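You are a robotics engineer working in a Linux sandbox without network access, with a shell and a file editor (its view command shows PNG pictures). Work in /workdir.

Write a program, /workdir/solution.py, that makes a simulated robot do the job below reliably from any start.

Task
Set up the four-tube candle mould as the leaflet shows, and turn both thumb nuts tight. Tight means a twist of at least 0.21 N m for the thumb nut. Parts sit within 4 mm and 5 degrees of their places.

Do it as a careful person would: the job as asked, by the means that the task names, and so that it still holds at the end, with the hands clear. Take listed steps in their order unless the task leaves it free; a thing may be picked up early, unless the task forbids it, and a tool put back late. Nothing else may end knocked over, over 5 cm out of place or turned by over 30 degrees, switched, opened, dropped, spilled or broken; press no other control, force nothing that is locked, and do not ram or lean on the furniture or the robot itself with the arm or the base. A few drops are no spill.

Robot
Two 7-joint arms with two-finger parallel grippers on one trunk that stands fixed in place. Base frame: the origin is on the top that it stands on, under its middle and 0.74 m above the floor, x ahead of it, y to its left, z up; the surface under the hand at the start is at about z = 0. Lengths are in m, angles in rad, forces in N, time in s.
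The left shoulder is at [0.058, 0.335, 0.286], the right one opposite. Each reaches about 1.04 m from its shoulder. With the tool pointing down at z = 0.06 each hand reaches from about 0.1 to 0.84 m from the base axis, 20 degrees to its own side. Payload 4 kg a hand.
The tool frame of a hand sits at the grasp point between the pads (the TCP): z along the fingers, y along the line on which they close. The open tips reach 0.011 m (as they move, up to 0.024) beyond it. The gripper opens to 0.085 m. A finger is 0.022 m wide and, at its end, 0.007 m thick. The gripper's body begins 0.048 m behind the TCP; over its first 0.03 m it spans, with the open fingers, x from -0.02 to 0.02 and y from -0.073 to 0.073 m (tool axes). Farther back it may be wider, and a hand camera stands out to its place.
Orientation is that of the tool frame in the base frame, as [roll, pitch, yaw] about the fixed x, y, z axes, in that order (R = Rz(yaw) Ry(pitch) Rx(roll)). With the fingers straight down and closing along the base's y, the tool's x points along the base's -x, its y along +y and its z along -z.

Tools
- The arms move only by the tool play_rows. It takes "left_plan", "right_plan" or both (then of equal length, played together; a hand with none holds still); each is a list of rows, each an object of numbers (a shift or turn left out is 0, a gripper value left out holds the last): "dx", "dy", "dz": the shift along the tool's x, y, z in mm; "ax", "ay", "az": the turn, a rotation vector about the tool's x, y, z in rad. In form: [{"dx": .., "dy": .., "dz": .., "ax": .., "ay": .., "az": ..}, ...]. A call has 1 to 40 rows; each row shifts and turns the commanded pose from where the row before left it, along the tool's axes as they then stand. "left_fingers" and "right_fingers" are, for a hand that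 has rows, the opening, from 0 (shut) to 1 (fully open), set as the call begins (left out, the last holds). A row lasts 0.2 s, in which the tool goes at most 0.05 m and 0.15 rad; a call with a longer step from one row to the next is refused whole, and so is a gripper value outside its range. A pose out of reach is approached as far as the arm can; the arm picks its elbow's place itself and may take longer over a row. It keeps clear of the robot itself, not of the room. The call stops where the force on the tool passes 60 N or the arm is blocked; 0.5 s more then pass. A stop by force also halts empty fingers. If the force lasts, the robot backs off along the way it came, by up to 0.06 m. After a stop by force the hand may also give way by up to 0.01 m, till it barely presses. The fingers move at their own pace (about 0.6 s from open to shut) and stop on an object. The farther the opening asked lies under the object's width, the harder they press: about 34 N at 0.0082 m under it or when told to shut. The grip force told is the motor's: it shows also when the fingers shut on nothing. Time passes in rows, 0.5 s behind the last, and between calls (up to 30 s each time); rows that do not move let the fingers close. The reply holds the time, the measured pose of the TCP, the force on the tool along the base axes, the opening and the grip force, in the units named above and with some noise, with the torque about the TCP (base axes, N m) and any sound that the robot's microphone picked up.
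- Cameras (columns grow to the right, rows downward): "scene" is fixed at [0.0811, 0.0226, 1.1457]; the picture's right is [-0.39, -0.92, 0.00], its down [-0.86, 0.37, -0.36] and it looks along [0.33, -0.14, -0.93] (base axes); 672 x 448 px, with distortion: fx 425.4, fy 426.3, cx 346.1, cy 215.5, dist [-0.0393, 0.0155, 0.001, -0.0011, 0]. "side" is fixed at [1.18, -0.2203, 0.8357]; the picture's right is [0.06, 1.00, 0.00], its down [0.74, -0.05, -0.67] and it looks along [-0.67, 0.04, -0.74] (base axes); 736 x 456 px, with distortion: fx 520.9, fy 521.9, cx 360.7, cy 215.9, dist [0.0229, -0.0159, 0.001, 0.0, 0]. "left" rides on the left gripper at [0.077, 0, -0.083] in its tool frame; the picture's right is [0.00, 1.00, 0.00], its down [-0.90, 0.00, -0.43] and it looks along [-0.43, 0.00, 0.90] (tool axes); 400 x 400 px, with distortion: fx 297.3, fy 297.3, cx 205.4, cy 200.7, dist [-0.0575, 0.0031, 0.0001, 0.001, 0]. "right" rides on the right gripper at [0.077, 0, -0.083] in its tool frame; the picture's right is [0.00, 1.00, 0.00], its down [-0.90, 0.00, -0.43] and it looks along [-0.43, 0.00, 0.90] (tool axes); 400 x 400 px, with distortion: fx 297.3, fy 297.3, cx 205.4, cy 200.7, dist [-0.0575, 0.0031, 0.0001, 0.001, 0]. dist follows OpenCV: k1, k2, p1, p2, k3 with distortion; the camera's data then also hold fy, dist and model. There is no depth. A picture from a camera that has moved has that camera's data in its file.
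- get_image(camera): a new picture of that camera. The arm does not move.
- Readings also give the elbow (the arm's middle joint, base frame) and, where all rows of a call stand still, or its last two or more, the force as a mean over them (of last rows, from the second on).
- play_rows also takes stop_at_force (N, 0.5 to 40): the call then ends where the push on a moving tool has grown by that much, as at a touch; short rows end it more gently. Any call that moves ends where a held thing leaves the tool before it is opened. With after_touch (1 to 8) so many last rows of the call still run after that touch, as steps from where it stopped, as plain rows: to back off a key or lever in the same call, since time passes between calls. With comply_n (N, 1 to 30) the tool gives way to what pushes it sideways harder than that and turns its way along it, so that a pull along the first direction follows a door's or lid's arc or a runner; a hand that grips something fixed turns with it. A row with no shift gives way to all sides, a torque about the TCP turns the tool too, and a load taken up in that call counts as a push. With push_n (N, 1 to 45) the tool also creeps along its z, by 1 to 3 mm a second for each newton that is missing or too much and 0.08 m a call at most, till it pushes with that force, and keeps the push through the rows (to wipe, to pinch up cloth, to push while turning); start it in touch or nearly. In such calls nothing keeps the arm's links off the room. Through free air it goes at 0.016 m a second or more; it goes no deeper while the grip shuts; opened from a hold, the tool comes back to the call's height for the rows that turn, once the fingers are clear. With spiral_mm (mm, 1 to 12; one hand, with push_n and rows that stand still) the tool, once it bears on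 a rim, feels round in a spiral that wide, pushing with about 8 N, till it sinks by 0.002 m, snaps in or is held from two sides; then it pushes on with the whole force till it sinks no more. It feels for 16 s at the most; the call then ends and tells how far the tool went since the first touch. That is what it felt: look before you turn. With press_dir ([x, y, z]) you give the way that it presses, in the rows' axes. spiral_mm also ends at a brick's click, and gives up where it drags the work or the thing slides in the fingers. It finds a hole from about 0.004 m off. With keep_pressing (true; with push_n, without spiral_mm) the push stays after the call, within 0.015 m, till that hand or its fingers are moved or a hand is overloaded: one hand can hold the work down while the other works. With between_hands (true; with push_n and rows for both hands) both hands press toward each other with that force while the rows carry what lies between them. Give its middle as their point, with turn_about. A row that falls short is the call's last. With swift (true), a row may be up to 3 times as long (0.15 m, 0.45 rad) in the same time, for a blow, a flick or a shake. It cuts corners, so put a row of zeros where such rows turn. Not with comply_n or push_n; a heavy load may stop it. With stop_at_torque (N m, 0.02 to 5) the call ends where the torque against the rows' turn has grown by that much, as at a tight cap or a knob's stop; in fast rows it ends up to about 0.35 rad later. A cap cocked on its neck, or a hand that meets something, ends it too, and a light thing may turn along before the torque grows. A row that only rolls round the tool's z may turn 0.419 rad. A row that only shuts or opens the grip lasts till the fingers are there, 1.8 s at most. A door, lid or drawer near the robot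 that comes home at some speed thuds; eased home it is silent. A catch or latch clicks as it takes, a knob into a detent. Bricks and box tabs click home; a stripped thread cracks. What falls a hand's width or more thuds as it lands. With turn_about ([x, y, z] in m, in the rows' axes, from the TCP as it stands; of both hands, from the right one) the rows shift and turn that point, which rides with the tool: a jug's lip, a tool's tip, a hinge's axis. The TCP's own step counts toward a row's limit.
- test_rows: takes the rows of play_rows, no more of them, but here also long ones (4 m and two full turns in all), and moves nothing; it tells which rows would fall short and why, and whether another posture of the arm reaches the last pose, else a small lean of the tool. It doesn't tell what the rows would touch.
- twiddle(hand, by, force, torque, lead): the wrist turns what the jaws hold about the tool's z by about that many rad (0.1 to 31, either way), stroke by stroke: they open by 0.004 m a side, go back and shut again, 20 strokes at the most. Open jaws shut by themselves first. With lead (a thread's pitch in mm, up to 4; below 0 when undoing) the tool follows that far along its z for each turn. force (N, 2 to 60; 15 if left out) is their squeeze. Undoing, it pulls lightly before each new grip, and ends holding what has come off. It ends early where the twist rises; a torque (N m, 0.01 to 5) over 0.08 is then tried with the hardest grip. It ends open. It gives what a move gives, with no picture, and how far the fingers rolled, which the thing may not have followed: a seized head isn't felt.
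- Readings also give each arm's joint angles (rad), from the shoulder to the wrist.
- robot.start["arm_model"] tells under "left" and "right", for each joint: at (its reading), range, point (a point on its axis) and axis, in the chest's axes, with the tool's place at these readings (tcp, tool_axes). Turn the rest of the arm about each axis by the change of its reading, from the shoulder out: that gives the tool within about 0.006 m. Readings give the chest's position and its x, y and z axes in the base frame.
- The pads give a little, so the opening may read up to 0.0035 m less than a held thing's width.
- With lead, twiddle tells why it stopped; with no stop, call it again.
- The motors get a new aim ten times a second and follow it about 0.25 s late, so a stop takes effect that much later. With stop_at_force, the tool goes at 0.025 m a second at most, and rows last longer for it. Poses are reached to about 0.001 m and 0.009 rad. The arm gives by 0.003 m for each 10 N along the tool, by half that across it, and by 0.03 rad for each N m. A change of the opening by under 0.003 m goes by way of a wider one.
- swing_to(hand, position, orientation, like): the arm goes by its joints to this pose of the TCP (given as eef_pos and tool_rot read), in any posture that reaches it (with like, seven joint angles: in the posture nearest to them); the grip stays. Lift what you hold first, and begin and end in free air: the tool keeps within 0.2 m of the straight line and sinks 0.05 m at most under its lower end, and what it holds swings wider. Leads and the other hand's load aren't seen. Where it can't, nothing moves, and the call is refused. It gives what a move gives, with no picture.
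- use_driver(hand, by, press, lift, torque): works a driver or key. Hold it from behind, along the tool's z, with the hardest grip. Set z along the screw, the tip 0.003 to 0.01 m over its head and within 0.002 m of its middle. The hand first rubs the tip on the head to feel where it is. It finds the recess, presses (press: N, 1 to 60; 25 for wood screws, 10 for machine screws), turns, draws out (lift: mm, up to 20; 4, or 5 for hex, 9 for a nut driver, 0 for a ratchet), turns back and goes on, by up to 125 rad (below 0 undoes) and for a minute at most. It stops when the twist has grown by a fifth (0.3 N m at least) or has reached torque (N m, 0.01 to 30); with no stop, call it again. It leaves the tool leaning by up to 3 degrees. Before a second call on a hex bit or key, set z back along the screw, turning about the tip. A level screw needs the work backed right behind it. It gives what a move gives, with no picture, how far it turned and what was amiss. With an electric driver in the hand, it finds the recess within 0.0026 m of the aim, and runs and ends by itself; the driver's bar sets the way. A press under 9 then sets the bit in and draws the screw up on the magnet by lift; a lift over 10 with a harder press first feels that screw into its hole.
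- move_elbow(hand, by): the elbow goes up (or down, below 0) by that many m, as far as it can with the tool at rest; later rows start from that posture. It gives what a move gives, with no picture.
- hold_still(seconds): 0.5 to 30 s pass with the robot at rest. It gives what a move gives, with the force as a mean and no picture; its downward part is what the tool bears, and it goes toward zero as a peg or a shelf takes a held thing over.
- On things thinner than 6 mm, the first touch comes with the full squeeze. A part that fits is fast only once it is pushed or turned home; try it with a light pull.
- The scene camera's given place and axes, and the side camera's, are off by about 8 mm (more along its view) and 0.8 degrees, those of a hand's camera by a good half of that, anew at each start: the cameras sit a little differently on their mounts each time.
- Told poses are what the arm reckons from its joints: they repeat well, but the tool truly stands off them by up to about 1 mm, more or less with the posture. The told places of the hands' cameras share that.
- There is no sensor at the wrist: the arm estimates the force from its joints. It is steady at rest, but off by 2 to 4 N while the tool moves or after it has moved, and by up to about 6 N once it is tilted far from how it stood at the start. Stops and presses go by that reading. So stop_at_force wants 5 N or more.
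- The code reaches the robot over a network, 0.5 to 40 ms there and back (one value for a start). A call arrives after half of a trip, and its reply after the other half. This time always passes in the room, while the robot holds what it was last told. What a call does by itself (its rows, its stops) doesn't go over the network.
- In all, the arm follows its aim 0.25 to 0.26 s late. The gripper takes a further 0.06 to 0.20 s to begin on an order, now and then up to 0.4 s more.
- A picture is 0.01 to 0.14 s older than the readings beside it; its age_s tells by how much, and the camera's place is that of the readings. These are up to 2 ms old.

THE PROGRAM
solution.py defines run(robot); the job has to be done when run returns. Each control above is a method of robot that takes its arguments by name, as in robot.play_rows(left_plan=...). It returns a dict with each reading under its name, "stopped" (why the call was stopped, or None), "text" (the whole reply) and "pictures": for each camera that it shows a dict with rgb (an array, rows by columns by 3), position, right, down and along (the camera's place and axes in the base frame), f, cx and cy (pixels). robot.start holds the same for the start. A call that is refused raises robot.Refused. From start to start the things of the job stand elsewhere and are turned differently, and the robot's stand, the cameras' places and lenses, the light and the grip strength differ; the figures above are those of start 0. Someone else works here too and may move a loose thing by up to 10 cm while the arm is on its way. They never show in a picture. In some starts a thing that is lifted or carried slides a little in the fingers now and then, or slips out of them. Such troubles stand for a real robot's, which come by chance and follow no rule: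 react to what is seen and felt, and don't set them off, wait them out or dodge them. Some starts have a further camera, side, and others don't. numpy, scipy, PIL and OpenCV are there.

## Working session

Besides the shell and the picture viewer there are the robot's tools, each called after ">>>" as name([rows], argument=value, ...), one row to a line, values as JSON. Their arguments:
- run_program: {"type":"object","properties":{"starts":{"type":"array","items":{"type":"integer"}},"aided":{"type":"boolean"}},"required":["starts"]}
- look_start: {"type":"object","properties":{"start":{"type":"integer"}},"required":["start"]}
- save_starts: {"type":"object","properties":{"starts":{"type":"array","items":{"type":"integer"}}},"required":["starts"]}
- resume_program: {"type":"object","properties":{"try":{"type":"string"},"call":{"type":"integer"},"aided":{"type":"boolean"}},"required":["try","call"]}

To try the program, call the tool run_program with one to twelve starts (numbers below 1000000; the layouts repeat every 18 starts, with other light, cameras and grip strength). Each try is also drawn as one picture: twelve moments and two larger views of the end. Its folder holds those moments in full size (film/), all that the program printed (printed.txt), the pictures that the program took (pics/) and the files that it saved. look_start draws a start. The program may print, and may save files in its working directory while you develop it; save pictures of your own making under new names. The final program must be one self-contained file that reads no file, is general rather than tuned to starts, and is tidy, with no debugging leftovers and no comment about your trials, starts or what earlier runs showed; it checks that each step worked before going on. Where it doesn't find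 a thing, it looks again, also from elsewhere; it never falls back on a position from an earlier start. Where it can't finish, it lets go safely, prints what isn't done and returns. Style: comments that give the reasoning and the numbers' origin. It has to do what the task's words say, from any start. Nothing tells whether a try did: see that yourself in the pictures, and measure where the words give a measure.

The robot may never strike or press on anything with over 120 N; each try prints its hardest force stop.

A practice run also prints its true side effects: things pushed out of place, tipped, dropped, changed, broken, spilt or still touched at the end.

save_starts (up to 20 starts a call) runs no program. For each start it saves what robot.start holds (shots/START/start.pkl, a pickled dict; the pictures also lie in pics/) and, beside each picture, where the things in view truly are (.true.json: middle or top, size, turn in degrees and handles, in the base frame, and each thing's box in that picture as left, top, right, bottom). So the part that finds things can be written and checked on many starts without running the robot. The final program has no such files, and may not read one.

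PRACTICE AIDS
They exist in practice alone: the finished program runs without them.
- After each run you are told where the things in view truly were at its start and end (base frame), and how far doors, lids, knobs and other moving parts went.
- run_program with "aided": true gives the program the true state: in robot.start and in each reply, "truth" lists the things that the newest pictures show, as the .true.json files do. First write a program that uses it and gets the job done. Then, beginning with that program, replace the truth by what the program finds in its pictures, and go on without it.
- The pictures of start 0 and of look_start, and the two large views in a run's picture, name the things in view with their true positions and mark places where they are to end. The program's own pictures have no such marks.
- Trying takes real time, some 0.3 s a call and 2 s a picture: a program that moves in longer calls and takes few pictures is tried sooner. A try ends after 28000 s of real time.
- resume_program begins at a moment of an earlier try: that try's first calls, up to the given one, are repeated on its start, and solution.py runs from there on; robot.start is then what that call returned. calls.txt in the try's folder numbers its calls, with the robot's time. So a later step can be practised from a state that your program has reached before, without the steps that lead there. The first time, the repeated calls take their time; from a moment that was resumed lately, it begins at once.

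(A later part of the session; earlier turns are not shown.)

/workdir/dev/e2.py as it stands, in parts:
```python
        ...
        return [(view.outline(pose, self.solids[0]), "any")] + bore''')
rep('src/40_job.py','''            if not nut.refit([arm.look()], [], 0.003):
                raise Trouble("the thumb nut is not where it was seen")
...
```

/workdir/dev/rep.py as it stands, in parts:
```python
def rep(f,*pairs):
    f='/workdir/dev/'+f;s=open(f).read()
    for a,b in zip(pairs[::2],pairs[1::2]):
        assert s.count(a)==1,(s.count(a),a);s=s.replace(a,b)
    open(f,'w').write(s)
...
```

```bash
            raise Trouble("the wick pin does not meet the base")
        arm.hold = arm.tool.inverse() @ pin.pose.at_height(BASE_TOP)
        arm.move([self.over(seat, pin.entry, aside)])

    def offer(self, seat):
        """Bring the held part to just over its seat, by feel, since it may hang lower than it seems."""
        arm, part = self.arm, self.arm.part
        self.check_hold(arm.look())
        arm.travel(self.over(seat, CLEAR))
        self.take_aim(seat)
        arm.move([self.over(seat, part.pose.pos[2])])
        if arm.feel(self.over(seat, part.entry)):
            arm.move([arm.aim.shifted(UP * 0.008)])

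    def insert(self, arm, part, seat):
        """Lower the held part till it bears. If that is too high, lift it and try a little to one side.

        It is not rubbed about under pressure: 3 N sideways at the top of a stud would tip the light base.
        """
        if isinstance(part, Pin):
            self.gauge(seat)
        else:
            self.offer(seat)
        for tries, aside in enumerate(HOPS * part.play):
            if tries in (0, 1, 8) and not self.take_aim(seat) and tries == 8:  # the outer ring is not tried blind
                raise Trouble(f"the {part.name} is not seen in the hand")
            arm.move([self.over(seat, (arm.aim @ arm.hold).pos[2], aside)])
            if not arm.feel(self.over(seat, seat.pos[2] - part.high - 0.008, aside), part.push):
                raise Trouble(f"the {part.name} meets nothing at its place")
            if part.pose.pos[2] < seat.pos[2] + part.high:
                return
            arm.move([arm.aim.shifted(UP * 0.008)])
        raise Trouble(f"the {part.name} does not go into its place")

    def plan_meeting(self, giver, taker):
        """Both tools' poses and the second grip for a hand-over, each hand coming from its own side."""
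        options = []
        for grip in giver.part.counter_grips(giver.hold.inverse()):
            for rot in Rotation.random(600, random_state=0).as_matrix():  # attitudes about 20 degrees apart
                tools = {giver: Pose(MEETING, rot), taker: Pose(MEETING, rot) @ giver.hold @ grip}
                inward = min(-tool.axis[1] * np.sign(arm.shoulder[1]) for arm, tool in tools.items())
                if inward > 0.3 and min(tool(HAND_BULK)[:, 2].min() for tool in tools.values()) > TALL:
                    strain = sum(max(arm.strain(tool), arm.strain(tool @ BACK)) for arm, tool in tools.items())
                    options.append((strain - 4 * inward, tools, grip))
        if not options:
            raise Trouble(f"the {giver.part.name} cannot be passed on as it is held")
        return min(options, key=lambda option: option[0])[1:]

    def hand_over(self, part):
        """Pass a part that was picked up lying to the other hand, which takes it by its head."""
        giver, taker = self.arm, self.other(self.arm)
        tools, grip = self.plan_meeting(giver, taker)
        giver.rise(TALL if part.round else MEETING[2])  # the long plate swings low as it turns
        giver.swing(tools[giver])
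        taker.set_gap(part.width + WIDE)
        try:
            taker.swing(tools[taker] @ BACK)
            if taker.feel(tools[taker]):
                raise Trouble(f"the second hand met something before the {part.name}")
            taker.take(part, grip)
            self.arm = taker
        finally:  # whichever hand does not have it withdraws
            idle = self.other(self.arm)
            idle.release()
            if norm(idle.tool.pos - tools[idle].pos) < 0.09:
                idle.move([tools[idle] @ BACK], step=0.01)
            idle.park()

    def rests(self, part):
        """Lists of poses in which a part could be put down, the safest first: the plate's rack, wide clearings."""
        origins = self.origins[type(part)]
        if not part.round:
            yield origins[:1]
        for radius in (0.09, 0.06, 0.035) if part.round else (0.14,):
            yield [Pose(spot) for spot in self.ground.clearings(radius) if self.in_range(spot)]
        yield origins[-1:]

    def set_down(self, goal):
        arm = self.arm
        arm.travel(goal @ arm.hold.inverse())
        self.check_hold(arm.look())
        tool = goal @ arm.hold.inverse()
        arm.plumb(tool.shifted(UP * 0.06))
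        arm.feel(tool.shifted(-UP * 0.012))
        arm.release()
        arm.plumb(arm.above(arm.aim), step=0.015)

    def let_go(self):
        """Empty the hand without dropping anything, and raise it."""
        arm, part = self.arm, self.arm.part
        if part:
            options = [self.plan_put(arm, part, arm.hold.inverse(), goals) for goals in self.rests(part)]
            for goal in [goal for cost, goal in options if cost < 20]:
                with suppress(Trouble):
                    if arm.part:
                        self.set_down(goal)
        with suppress(Trouble):  # with nowhere to go, it is lowered onto whatever is below
            if arm.part:
                arm.feel(arm.aim.shifted(-UP * min(part.lowest() + 0.005, 0.19)))
        arm.release()
        arm.rise()


# ----------------------------------------------------------------------------------------------------- the job

PITCH = 0.00125  # of the M8 studs
RUN = 38.0  # the turn that takes a nut the 7.5 mm from the start of the thread down to the plate


def persist(step, *arguments):
    """Give a whole stage of the job a second chance."""
    try:
        return step(*arguments)
    except Trouble as trouble:
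        print(f"Trying once more: {trouble}.")
        return step(*arguments)


class Job(Hands):
    def __init__(self, robot):
        super().__init__(robot)
        self.tight = set()  # the seats of the nuts that have borne the torque

    def install(self, part, seat):
        """Bring one part into a seat. It counts as seated only once it is seen there with the hand gone."""
        if isinstance(part, Nut):
            self.examine(part)
        arm, part.pose, grip = self.plan(part, self.base.pose @ seat)
        arm.failed.append(part.pose @ grip)  # stays on the list if the fetch ends in trouble
        self.fetch(arm, part, grip)
        arm.failed.pop()
        if not from_above(grip):
            self.hand_over(part)
        if self.cluttered:
            raise Trouble(f"the {part.name} has to wait till the mould is checked")
        arm = self.arm
        cost, goal = self.plan_put(arm, part, arm.hold.inverse(), [self.base.pose @ seat])
        if cost > 40:
            raise Trouble(f"the {part.name} cannot be put in as it is held")
        self.insert(arm, part, self.base.pose.inverse() @ goal)
        arm.release()
        arm.plumb(arm.above(arm.aim), step=0.015)
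        if not self.inspect(part, seat):
            raise Trouble(f"the {part.name} does not sit in its place")
        part.seat = seat

    def recover(self, part, trouble):
        print(f"Looking again: {trouble}.")
        self.let_go()
        self.forget(part)
        self.survey(part.middle())
        if apart(part.middle(), self.base.pose.pos) > 0.2:
            self.survey(self.base.pose.pos)
        self.review()

    def assemble(self):
        """Work on the earliest step that is not complete, till none is left."""
        self.attempts = {kind: [] for kind in STEPS}
        while self.wanted():
            kind = self.wanted()[0]
            part = self.find(kind)
            if part is None:
                continue
            if len(self.attempts[kind]) >= len(kind.seats) + 7:
                raise Trouble(f"too many attempts at a {kind.name}")
            self.attempts[kind].append(part.middle())
            # Far seats are filled first, so that no load passes over a seated part; one on the base takes the nearest.
            choose = min if self.on_base(part) else max
            seat = choose(self.vacant(kind), key=lambda seat: apart(self.base.pose(seat.pos), part.pose.pos))
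            try:
                self.install(part, seat)
            except Trouble as trouble:
                self.recover(part, trouble)

    def plan_turning(self, nut):
        """The arm and the azimuth from which the hand has room, and the wrist has range, for strokes of half a turn."""
        def cost(option):
            arm, azimuth = option
            sweep = [Pose(nut.pose(UP * 0.02), attitude(azimuth - angle)) for angle in np.linspace(0, np.pi, 7)]
            doubt = max(self.space.doubt(tool(HAND_BULK)) for tool in sweep)
            stretch = max(0.0, norm(arm.wrist(sweep[0])) - 0.67)
            first, last = arm.inverse(sweep[0]), arm.inverse(sweep[-1])
            if first is None or last is None or (last[6] - first[6]) * arm.sense[6] < 0:
                return np.inf
            # The elbow wanders during the strokes, and the right one has the shelf beside it.
            return arm.strain(sweep[3]) + 200 * doubt + 100 * stretch + 2 * (arm.name == "right")

        return min(((arm, azimuth) for arm in self.arms for azimuth in nut.spins()), key=cost)

    def screw(self, nut):
        """Turn a nut by up to 15 rad, after which the hand is centred anew. The answer is whether it is tight."""
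        if not self.inspect(nut, nut.seat):
            raise Trouble("the thumb nut does not sit on its stud")
        arm, azimuth = self.plan_turning(nut)
        self.use(arm).travel(Pose(nut.pose.pos, attitude(azimuth)))
        arm.set_gap(0.043)
        nut.refit([arm.look()], [], 0.002)
        tool = Pose(nut.pose(UP * 0.0255), attitude(azimuth))  # the tips stay 2.5 mm over the nut's foot
        arm.plumb(tool.shifted(UP * 0.02))
        if arm.feel(tool) and arm.tool.pos[2] > tool.pos[2] + 0.006:
            raise Trouble("the fingers met something over the thumb nut")
        # Half as much again as the task's 0.21 N m is asked for. Fingers that roll on beyond the end of the thread
        # are slipping at that, so the margin is then cut down to a seventh.
        reply = arm.command("twiddle", None, hand=arm.name, by=float(np.clip(RUN + 2 - nut.turned, 3, 15)),
                            lead=PITCH * 1000, torque=float(np.interp(nut.turned - RUN, [3, 9], [0.31, 0.24])))
        nut.turned += reply["fingers rolled"]
        firm = "torque asked" in (reply["stopped"] or "")
        if firm and nut.turned < RUN / 2 and nut.pose.pos[2] > nut.seat.pos[2] - 0.003:  # cocked: back it off
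            arm.command("twiddle", None, hand=arm.name, by=-max(nut.turned, 1.0), lead=-PITCH * 1000, torque=0.4)
            raise Trouble("the thumb nut binds before it is down")
        arm.plumb(arm.above(arm.aim), step=0.015)
        return firm

    def tighten(self, seat):
        self.tight.discard(seat)
        for _ in range(8):
            self.assemble()  # puts back whatever a mishap has taken off
            nut = next(part for part in self.parts if part.seat is seat)
            try:
                if self.screw(nut):
                    return self.tight.add(seat)
            except Trouble as trouble:
                self.recover(nut, trouble)
        raise Trouble("a thumb nut does not come tight")

    def work(self):
        self.base = Base(persist(self.spot_base))
        views = self.overview()
        for arm in self.arms:
            persist(self.calibrate, arm)
        self.leads = self.hints(views)
        persist(self.assemble)
        for seat in Nut.seats * 2:  # twice round, since the second nut may press the plate away from the first
            persist(self.tighten, seat)

    def undone(self):
        missing = [f"{len(self.vacant(kind))} x {kind.name} not in place" for kind in STEPS if self.vacant(kind)]
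        loose = len(Nut.seats) - len(self.tight)
        return missing + [f"{loose} x thumb nut not tight"] * bool(loose)


def run(robot):
    job = Job(robot)
    try:
        job.work()
    except Trouble as trouble:
        print(f"Stopped: {trouble}.")
        with suppress(Trouble):
            job.let_go()
    with suppress(Trouble):
        job.arm.park()
    undone = job.undone()
    print(f"Not done: {', '.join(undone)}." if undone else "The mould is set up and both thumb nuts are tight.")
EOF
python same.py src_bare | cut -c1-200; cat src/*.py | awk 'length>120{print FILENAME": "NR": "length}'; cat src/*.py > /tmp/s.py; python -m pyflakes /tmp/s.py 2>&1 | head
```

```text
DIFF View.__init__
+    self.maps = colour_maps(self.rgb)
-    red, green, blue = np.moveaxis(self.rgb, 2, 0)
-    r, b = (np.log(red / green), np.log(blue / green))
-    colours = {'green': np.minimum(-r - 0.55 * b, 0.1 - r) / 0.2 - 0.3, 'red': (r + 0.55 * b) / 0.4 - 0.1, 'blue': np.minimum(b + 0.14, 0.04 - r) / 0.12, 'brass': np.min
-    self.maps = {name: np.clip(share, 0, 1) for name, share in colours.items()}
-    light = (self.rgb / 135) ** GAMMA * (135 / GAMMA)
-    red, green, blue = np.moveaxis(light, 2, 0)
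-    redder = (red - 1.27 ** GAMMA * green) / 40
-    broad = cv2.medianBlur(self.rgb.clip(0, 255).astype(np.uint8), 9)
-    self.maps['thinner'] = np.linalg.norm(self.rgb - broad, axis=2) / 20
-    self.maps.update(greener=(0.8 ** GAMMA * green - red) / 40, redder=redder, unred=-redder, unyellow=(1.2 * blue - green) / 40, brassier=-b - 1.6 * r, greyer=-4 * np.c
DIFF Survey.bars
-    half, size = (length / 2, length / 2 + 0.015)
+    angles = np.arange(24) * np.pi / 24
-        plans = np.array([view.sample(name, view.project(self.grid + UP * z)) for view in self.views])
-        plan, angles, scores = (plans.mean(0), np.arange(24) * np.pi / 24, [])
-        for c, s in zip(np.cos(angles), np.sin(angles)):
-            left, bar, right = [self.mean(plan, lambda x, y: (abs(c * x + s * y) < half) & (abs((c * y - s * x) / radius - side) < 0.7), size) for side in (-2, 0, 2)]
-            beyond = self.mean(plan, lambda x, y: (abs(abs(c * x + s * y) - half - 0.008) < 0.006) & (abs(c * y - s * x) < 0.7 * radius), size)
-            scores.append(bar - 0.75 * np.maximum(left, right) - 0.25 * beyond)
+        plan = np.mean([view.sample(name, view.project(self.grid + UP * z)) for view in self.views], 0)
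+        scores = [self.bar_score(plan, angle, radius, length) for angle in angles]
-            slope = np.arcsin(np.clip((z - 0.02) / half, 0, 0.7))
+            slope = np.arcsin(np.clip(2 * (z - 0.02) / length, 0, 0.7))
DIFF Thing.__init__
+    self.score = 0.0
GONE Base.solids = [box((-0.14, 0.14), (-0.04, 0.04), (0, BASE_TOP), 0.0065)] + [drum(0.004, BASE_TOP, STUD_TOP, x) for x in STUDS]
DIFF Part.counter_grips
-    hand = grip(np.vstack(halves(hand_boxes(self.jaws(grip)[0] + 0.014), 0.008)))
-    return (other for other in self.second_grips(grip) if clearance(other, self.width + 0.03, hand) > 0.005)
+    hand = grip(np.vstack(halves(hand_boxes(self.jaws(grip)[0] + LOOSE), 0.008)))
+    return (other for other in self.second_grips(grip) if clearance(other, self.width + WIDE, hand) > 0.005)
GONE Tube.seats = [Pose([x, 0, 0.023]) for x in HOLES]
GONE Plate.round, target, under, high, play, push = (False, Mouths, 0.004, 0.0035, 0.0008, 12)
GONE Nut.target, slide, turned = (Stud, 0.012, 0.0)
DIFF Arm.__init__
-    self.mount = np.zeros(6)
+    self.mount = np.zeros(6)
DIFF Arm.follow
-    return self.command('play_rows', None if 'push_n' in options else aim, **options)['stopped']
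+    return self.command('play_rows', aim, **options)['stopped']
DIFF Arm.feel
-def feel(self, tool, force=7):
+def feel(self, tool, force=Part.push):
DIFF Arm.release
-    self.set_gap(self.gap + 0.014)
+    self.set_gap(self.gap + LOOSE)
DIFF Job.__init__
-    self.robot = robot
-    self.space = Space()
-    self.arms = [Arm(robot, name, self.space) for name in ('left', 'right')]
-    self.arm = self.arms[0]
-    self.base = None
-    self.parts, self.pegs = ([], [])
-    self.leads, self.attempts = ([], {})
-    self.cluttered = False
-    self.ground = None
-    self.origins = {}
+    super().__init__(robot)
DIFF Job.find
-        best = min((part for part in self.parts if isinstance(part, kind) and (not part.seat)), key=rank, default=None)
+        loose = [part for part in self.parts if isinstance(part, kind) and (not part.seat)]
+        best = min(loose, key=rank, default=None)
DIFF Job.plan_put
-            options.append((self.effort(arm, tool, part.jaws(grip)[0] + 0.014, cloud), goal))
+            options.append((self.effort(arm, tool, part.jaws(grip)[0] + LOOSE, cloud), goal))
DIFF Job.plan
-            putter, last = (arm, grip) if from_above(grip) else (self.other(arm), next(part.counter_grips(grip), None))
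+            putter, last = (arm, grip)
+            if not from_above(grip):
+                putter, last = (self.other(arm), next(part.counter_grips(grip), None))
DIFF Job.insert
-
-    def over(height, aside=0.0):
-        return (self.base.pose @ seat.shifted(aside)).at_height(height) @ arm.hold.inverse()
-        sides = [np.array([0, y, 0]) for y in (-0.007, 0.007)]
-        aside = max(sides, key=lambda side: clearance(over(BASE_TOP, side), part.width, self.cloud(part)))
-        arm.travel(over(CLEAR, aside))
-        self.track_base([arm.look()])
-        arm.move([over(CLEAR, aside)])
-        if not arm.feel(over(0.005, aside)):
-            raise Trouble('the wick pin does not meet the base')
-        arm.hold = arm.tool.inverse() @ part.pose.at_height(BASE_TOP)
-        arm.move([over(part.entry, aside)])
+        self.gauge(seat)
-        self.check_hold(arm.look())
-        arm.travel(over(CLEAR))
-        self.take_aim(seat)
-        arm.move([over(part.pose.pos[2])])
-        if arm.feel(over(part.entry)):
-            arm.move([arm.aim.shifted(UP * 0.008)])
+        self.offer(seat)
-        arm.move([over((arm.aim @ arm.hold).pos[2], aside)])
-        if not arm.feel(over(seat.pos[2] - part.high - 0.008, aside), part.push):
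+        arm.move([self.over(seat, (arm.aim @ arm.hold).pos[2], aside)])
+        if not arm.feel(self.over(seat, seat.pos[2] - part.high - 0.008, aside), part.push):
DIFF Job.set_down
-    arm, part = (self.arm, self.arm.part)
+    arm = self.arm
DIFF Job.hand_over
-    taker.set_gap(part.width + 0.03)
+    taker.set_gap(part.width + WIDE)
NEW colour_maps
NEW Survey.bar_score
NEW Base.solids = [box((-0.14, 0.14), (-0.04, 0.04), (0, BASE_TOP), 0.0065)]
NEW Base.solids += [drum(0.004, BASE_TOP, STUD_TOP, x) for x in STUDS]
NEW Tube.seats = [Pose([x, 0, PERCH]) for x in HOLES]
NEW Plate.round, target, under, high, play = (False, Mouths, 0.004, 0.0035, 0.0008)
NEW Plate.push = 12
NEW Nut.target, slide = (Stud, 0.012)
NEW Nut.turned = 0.0
NEW LOOSE = 0.014
NEW WIDE = 0.03
NEW Job.over
NEW Job.gauge
NEW Job.offer
python3.13: No module named pyflakes
```

```bash
cd /workdir/dev; export OMP_NUM_THREADS=1; python - <<'EOF'
from rep import *
rep('src/40_job.py',"# The elbow wanders during the strokes, and the right one has the shelf beside it.","# During the strokes the robot places the elbow itself, and the right one has the shelf beside it.")
EOF
grep -n "During the strokes" src/40_job.py; (timeout 550 python t24.py 0 1 2 3 4 5 6 7 8 > /tmp/a.txt 2>&1 &  timeout 550 python t24.py 9 10 11 12 13 14 15 16 17 > /tmp/b.txt 2>&1; wait); cat /tmp/a.txt /tmp/b.txt | cut -c1-220
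```

```text
569:            # During the strokes the robot places the elbow itself, and the right one has the shelf beside it.
0 Pr2 Pr2 Pr2 Pr3 Tr2 Tr3 Tr2 Tr4 Sr2 Sr2 Pr0 Nr0l Nl0l 2s
1 Pr2 Pr2 Pr2 Pr2 Tr2 Tr2 Tr3 Tr2 Sr0 Sr2 Pr0 Nr0r Nl4l 2s
2 Pr2 Pr2 Pr2 Pr3 Tr2 Tr3 Tr2 Tr5 Sr4 Sr0 Pr0 Nr2l Nr0l 2s
3 Pr2 Pr2 Pr2 Pr2 Tr2 Tr3 Tr2 Tr2 Sr2 Sr2 Pr0 Nl2l Nl5l 2s
4 Pr2 Pr2 Pr2 Pr3 Tr2 Tr2 Tr3 Tr4 Sr2 Sr2 Pr0 Nr0l Nl2l 2s
5 Pr2 Pr2 Pr3 Pr2 Tr2 Tr2 Tr4 Tr2 Sr2 Sr2 Pr0 Nr0l Nr0l 2s
6 Pr2 Pr2 Pr2 Pr2 Tr2 Tr2 Tr3 Tr2 Sr0 Sl2 Pr0 Nr0l Nr0l 2s
7 Pr2 Pr2 Pr2 Pr2 Tr2 Tr2 Tr2 Tr4 Sr0 Sr0 Pr0 Nr2r Nl5l 2s
8 Pr2 Pr3 Pr2 Pr2 Tr2 Tr3 Tr2 Tr2 Sr2 Sr2 Pr0 Nr0r Nl4l 2s
9 Pr2 Pr2 Pr2 Pr2 Tr2 Tr3 Tr2 Tr4 Sr0 Sr2 Pr0 Nr2r Nl0l 2s
10 Pr2 Pr2 Pr2 Pr2 Tr2 Tr2 Tr2 Tr3 Sr4 Sl2 Pr0 Nr2l Nl6l 2s
11 Pr2 Pr2 Pr2 Pr3 Tr2 Tr2 Tr2 Tr4 Sr2 Sr2 Pr0 Nr0l Nl5l 2s
12 Pr2 Pr2 Pr2 Pr2 Tr3 Tr2 Tr2 Tr2 Sr2 Sr0 Pr0 Nr0l Nr2l 2s
13 Pr2 Pr2 Pr3 Pr2 Tr2 Tr2 Tr4 Tr2 Sr2 Sr0 Pr0 Nr0l Nl2l 2s
14 Pr2 Pr2 Pr3 Pr2 Tr2 Tr2 Tr4 Tr2 Sr2 Sl2 Pl0 Nl0l Nl4l 2s
15 Pr2 Pr2 Pr2 Pr2 Tr2 Tr3 Tr2 Tr2 Sr0 Sl2 Pl0 Nl0l Nl2l 2s
16 Pr2 Pr2 Pr2 Pr3 Tr2 Tr3 Tr2 Tr4 Sr2 Sl2 Pl0 Nr0r Nl5l 2s
17 Pr2 Pr2 Pr2 Pr3 Tr2 Tr2 Tr2 Tr4 Sr2 Sr2 Pr0 Nl0l Nl4l 2s
```

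```bash
cd /workdir/dev; cat devlog.py devlog2.py hook_knock.py hook_plate.py
```

```text
import pickle as _pk, time as _tm
np.set_printoptions(precision=4,suppress=True,linewidth=220)
_TR=[]
_LOG=open('log.txt','w')
def LOG(*a):
    print(*a,file=_LOG,flush=True)
class _Spy:
    def __init__(s,r):
        s._r=r;s.start=dict(r.start);s.start.setdefault('arm_model',_MODEL);s.Refused=r.Refused;s._n=0;s._last=r.start
    def __getattr__(s,name):
        def call(**kw):
            s._n+=1
            try: r=getattr(s._r,name)(**kw)
            except s.Refused as e:
                LOG(f'#{s._n}',name,'REFUSED',e);raise
            _TR.append((s._n,name,{k:v for k,v in r.items() if k not in('pictures',)}))
            if name=='twiddle':
                LOG('KEYS',{k:v for k,v in r.items() if not k.startswith(('left','right','chest','text','truth','pictures'))})
                if 'fingers rolled' not in r:
                    import re as _re;r['fingers rolled']=float(_re.search(r'fingers rolled: (\S+)',r['text'])[1])
            if name=='get_image':
                c=kw['camera']
                _pk.dump(dict(pic={k:v for k,v in r['pictures'][c].items()},last={k:v for k,v in s._last.items() if k not in('pictures','text')},truth=r.get('truth')),open(f'p{s._n:04d}_{c}.pkl','wb'))
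                LOG(f'#{s._n} PIC {c}')
            elif name=='test_rows': LOG(f'#{s._n} test',r['text'])
            else:
                s._last=r
                h=kw.get('hand') or ('left' if 'left_plan' in kw else 'right')
                o={k:(round(v,3) if isinstance(v,float) else v) for k,v in kw.items() if k not in('hand','left_plan','right_plan','position','orientation','like','press_dir','turn_about')}
                if h+'_plan' in kw: o['n']=len(kw[h+'_plan'])
                ex=[l for l in r['text'].split('\n') if not l.startswith(('left_','right_','chest','clock','left joints','right joints','stops so','force stops so'))]
                LOG(f"#{s._n} [{r['clock']:.0f}] {name[:5]} {h[0]}",o,'p',np.round(np.array(r[h+'_eef_pos'])*1e3,1),'r',np.array(r[h+'_tool_rot']),'F',np.array(r[h+'_ft_force']),'M',np.array(r[h+'_moment']),'g',round(r[h+'_finger_gap']*1e3,1),r[h+'_grasp_force'],*(['q',np.round(r[h+'_joint angles'],2)] if name in('swing_to','twiddle') else []),*ex)
            return r
        return call
_run=run
def run(robot):
    try: _run(_Spy(robot))
    finally: _pk.dump(_TR,open('calls.pkl','wb'))
_MODEL={'left': {'at': [-0.12392, 0.33528, -0.75573, 1.55456, 0.2337, 1.34495, 2.48325], 'range': [[-3.05433, 3.05433], [-2.19911, 2.19911], [-3.05433, 3.05433], [0.03491, 2.53073], [-3.05433, 3.05433], [-2.04204, 2.04204], [-3.05433, 3.05433]], 'point': [[0.06, 0.33, -0.1283], [0.0593, 0.3353, 0.0], [0.1272, 0.3502, 0.1987], [0.1924, 0.3537, 0.3988], [0.3497, 0.2245, 0.3535], [0.4314, 0.1614, 0.3298], [0.4313, 0.1613, 0.1624]], 'axis': [[0.0, 0.0, -1.0], [-0.1236, 0.9923, 0.0], [0.3265, 0.0407, 0.9443], [0.5528, 0.8022, -0.2256], [0.7719, -0.5949, -0.2241], [0.6104, 0.7921, 0.0], [-0.0002, 0.0001, -1.0]], 'slides': [False, False, False, False, False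, False, False], 'tcp': [0.4313, 0.1613, 0.0203], 'tool_axes': [[-1.0, -0.0017, 0.0002], [-0.0017, 1.0, 0.0001], [-0.0002, 0.0001, -1.0]]}, 'right': {'at': [-0.5798, 0.39567, 0.35901, 1.26484, -0.13544, 1.50465, -2.21866], 'range': [[-3.05433, 3.05433], [-2.19911, 2.19911], [-3.05433, 3.05433], [0.03491, 2.53073], [-3.05433, 3.05433], [-2.04204, 2.04204], [-3.05433, 3.05433]], 'point': [[0.06, -0.33, -0.1283], [0.0571, -0.3345, 0.0], [0.1214, -0.3843, 0.1942], [0.1942, -0.4248, 0.3874], [0.3249, -0.5867, 0.3728], [0.3888, -0.6708, 0.3658], [0.3889, -0.6708, 0.1983]], 'axis': [[0.0, 0.0, 1.0], [0.5479, 0.8366, 0.0], [-0.3225, 0.2112, -0.9227], [0.7842, 0.6056, -0.1354], [-0.6027, 0.7952, 0.0662], [0.7969, 0.6041, -0.0007], [0.0007, 0.0003, 1.0]], 'slides': [False, False, False, False, False, False, False], 'tcp': [0.3888, -0.6708, 0.0563], 'tool_axes': [[-1.0, -0.0008, 0.0007], [-0.0008, 1.0, -0.0003], [-0.0007, -0.0003, -1.0]]}}

# ---- development wrappers (never part of the final file) ----
_NAMES={'tube':'mould tube'}
_TRUTH=[None]
def _near(thing):
    T=[t for t in (_TR[-1][2].get('truth') or []) if t['name']==_NAMES.get(thing.name,thing.name)] if _TR else []
    if not T: return ''
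    m=thing.middle() if thing.name!='mould base' else thing.pose(UP*.082)
    t=min(T,key=lambda t:norm(np.array(t['centre'])-m))
    s='err %s ttilt %.1f'%(np.round((m-t['centre'])*1e3,1),t['tilt'])
    if thing.name=='thumb nut': s+=' z %.0f yaw %.0f'%(t['centre'][2]*1e3,t['yaw'])
    if not thing.round: s+=' dyaw %.2f'%np.degrees(wrap(thing.pose.yaw-np.radians(t['yaw']),np.pi))
    return s
_refit=Thing.refit
def _refit2(self,views,*a,**k):
    import sys as _s
    p=self.pose;r=_refit(self,views,*a,**k)
    if r or _s._getframe(1).f_code.co_name!='confirm' or _s._getframe(2).f_code.co_name=='inspect': LOG('   FIT',_s._getframe(1).f_code.co_name,self.name,'q %.2f'%self.score,'at',np.round(self.pose.pos*1e3,1),'d',np.round((self.pose.pos-p.pos)*1e3,1),'tilt %.1f'%np.degrees(self.pose.tilt),_near(self))
    return r
Thing.refit=_refit2
def _wrap(cls,name,after=None):
    f=getattr(cls,name)
    def g(self,*a,**k):
        LOG('>>',name,*[getattr(x,'name','') if not isinstance(x,np.ndarray) else np.round(x,3) for x in a]);t=_tm.process_time()
        try: r=f(self,*a,**k)
        except Trouble as e: LOG('!! TROUBLE',name,e);raise
        if after: LOG('<<',name,'cpu %.1f'%(_tm.process_time()-t),after(self,r,*a))
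        return r
    setattr(cls,name,g)
def _state(job):
    return dict(lens=[(a.lens.pos,a.lens.rot) for a in job.arms],mounts=[a.mount for a in job.arms],base=(job.base.pose.pos,job.base.pose.rot),arm=job.arms.index(job.arm),free=np.packbits(job.space.free),
        parts=[(type(p).__name__,p.pose.pos,p.pose.rot,p.seats.index(p.seat) if p.seat else None) for p in job.parts],pegs=[p.pose.pos for p in job.pegs])
def _save(job):
    _pk.dump(_state(job),open('s%04d.pkl'%job.robot._n,'wb'));return ''
_wrap(Job,'calibrate',lambda s,r,a:(np.round(a.mount*1e3,1),_near(s.base),_save(s)))
_wrap(Job,'survey',lambda s,r,*a:_save(s)+''.join('\n      %s %s tilt %.0f q %.2f %s'%(p.name,np.round(p.pose.pos*1e3),np.degrees(p.pose.tilt),getattr(p,'score',0),_near(p)) for p in s.parts if not p.seat))
_wrap(Job,'plan',lambda s,r,*a:r and (r[0].name,'pick tilt %.2f yaw %.2f h %.3f'%(np.pi-(r[1]@r[2]).tilt,(r[1]@r[2]).yaw,r[2].pos[2])))
_wrap(Job,'install',lambda s,r,*a:_save(s))
_wrap(Job,'hints',lambda s,r,*a:np.round(r,2).tolist())
for _n in('fetch','insert','set_down','hand_over','examine','recover','inspect','tighten','screw','let_go'): _wrap(Job,_n)

# practice: knock a seated pin and a seated tube aside, then recover them
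_inst=Job.install
def _install(self,part,seat):
    if not hasattr(self,'knocks'): self.knocks={Tube:Pin,Spacer:Tube};self.rk=np.random.RandomState(int(self.robot.start['left_eef_pos'][1]*1e4))
    K=self.knocks.get(type(part))
    if K and len(self.vacant(type(part)))<=2:
        del self.knocks[type(part)];S=[p for p in self.parts if p.seat]
        C=[p for p in S if type(p) is K and not any(o.covers(p) for o in S)];v=C[self.rk.randint(len(C))]
        d=self.base.pose.rot[:,1];d=d*np.sign(d@(np.array([.3,-.15,0])-self.base.pose.pos));arm=self.arm
        top=(self.base.pose@v.seat)(UP*v.length)
        tool=min((Pose(top-d*.04+UP*.008,attitude(heading(d)+a)) for a in (0,np.pi)),key=arm.strain)
        arm.travel(tool);arm.set_gap(0);arm.plumb(tool);far=self.rk.uniform(.035,.055);LOG('KNOCK',v.name,far)
        arm.follow([tool.shifted(d*(.04-.011-v.width/2+far))],step=.005);arm.follow([tool]);arm.rise();raise Trouble('knock')
    return _inst(self,part,seat)
Job.install=_install

# practice: let the plate fall on purpose, then recover it
_ins=Job.insert
def _insert(self,arm,part,seat):
    if not hasattr(self,'rs'): self.rs=np.random.RandomState(int(self.robot.start['left_eef_pos'][0]*1e4));self.drops=_DROPS
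    if self.drops>0 and isinstance(part,Plate):
        self.drops-=1;f=max(0,self.rs.uniform(-.15,.9));to=arm.above(self.base.pose@seat@arm.hold.inverse())
        q=arm.q+f*(arm.inverse(to)-arm.q);r=arm.forward(q)[0].rot
        arm.travel(Pose(arm.aim.pos+f*(to.pos-arm.aim.pos),about_z(heading(r[:,1])-heading(arm.aim.rot[:,1]))@arm.aim.rot))
        LOG('DROP',part.name,f);arm.release();self.robot.hold_still(seconds=2);self.robot.get_image(camera='scene');raise Trouble('drop')
    return _ins(self,arm,part,seat)
Job.insert=_insert;_DROPS=2
Job.tighten=lambda self,seat:None
```

```bash
cd /workdir; cat dev/src/*.py > solution.py; python -c "import solution; print('ok')"; wc solution.py; cp solution.py dev/final_v1.py
```

```text
ok
 1889 12094 94843 solution.py
```

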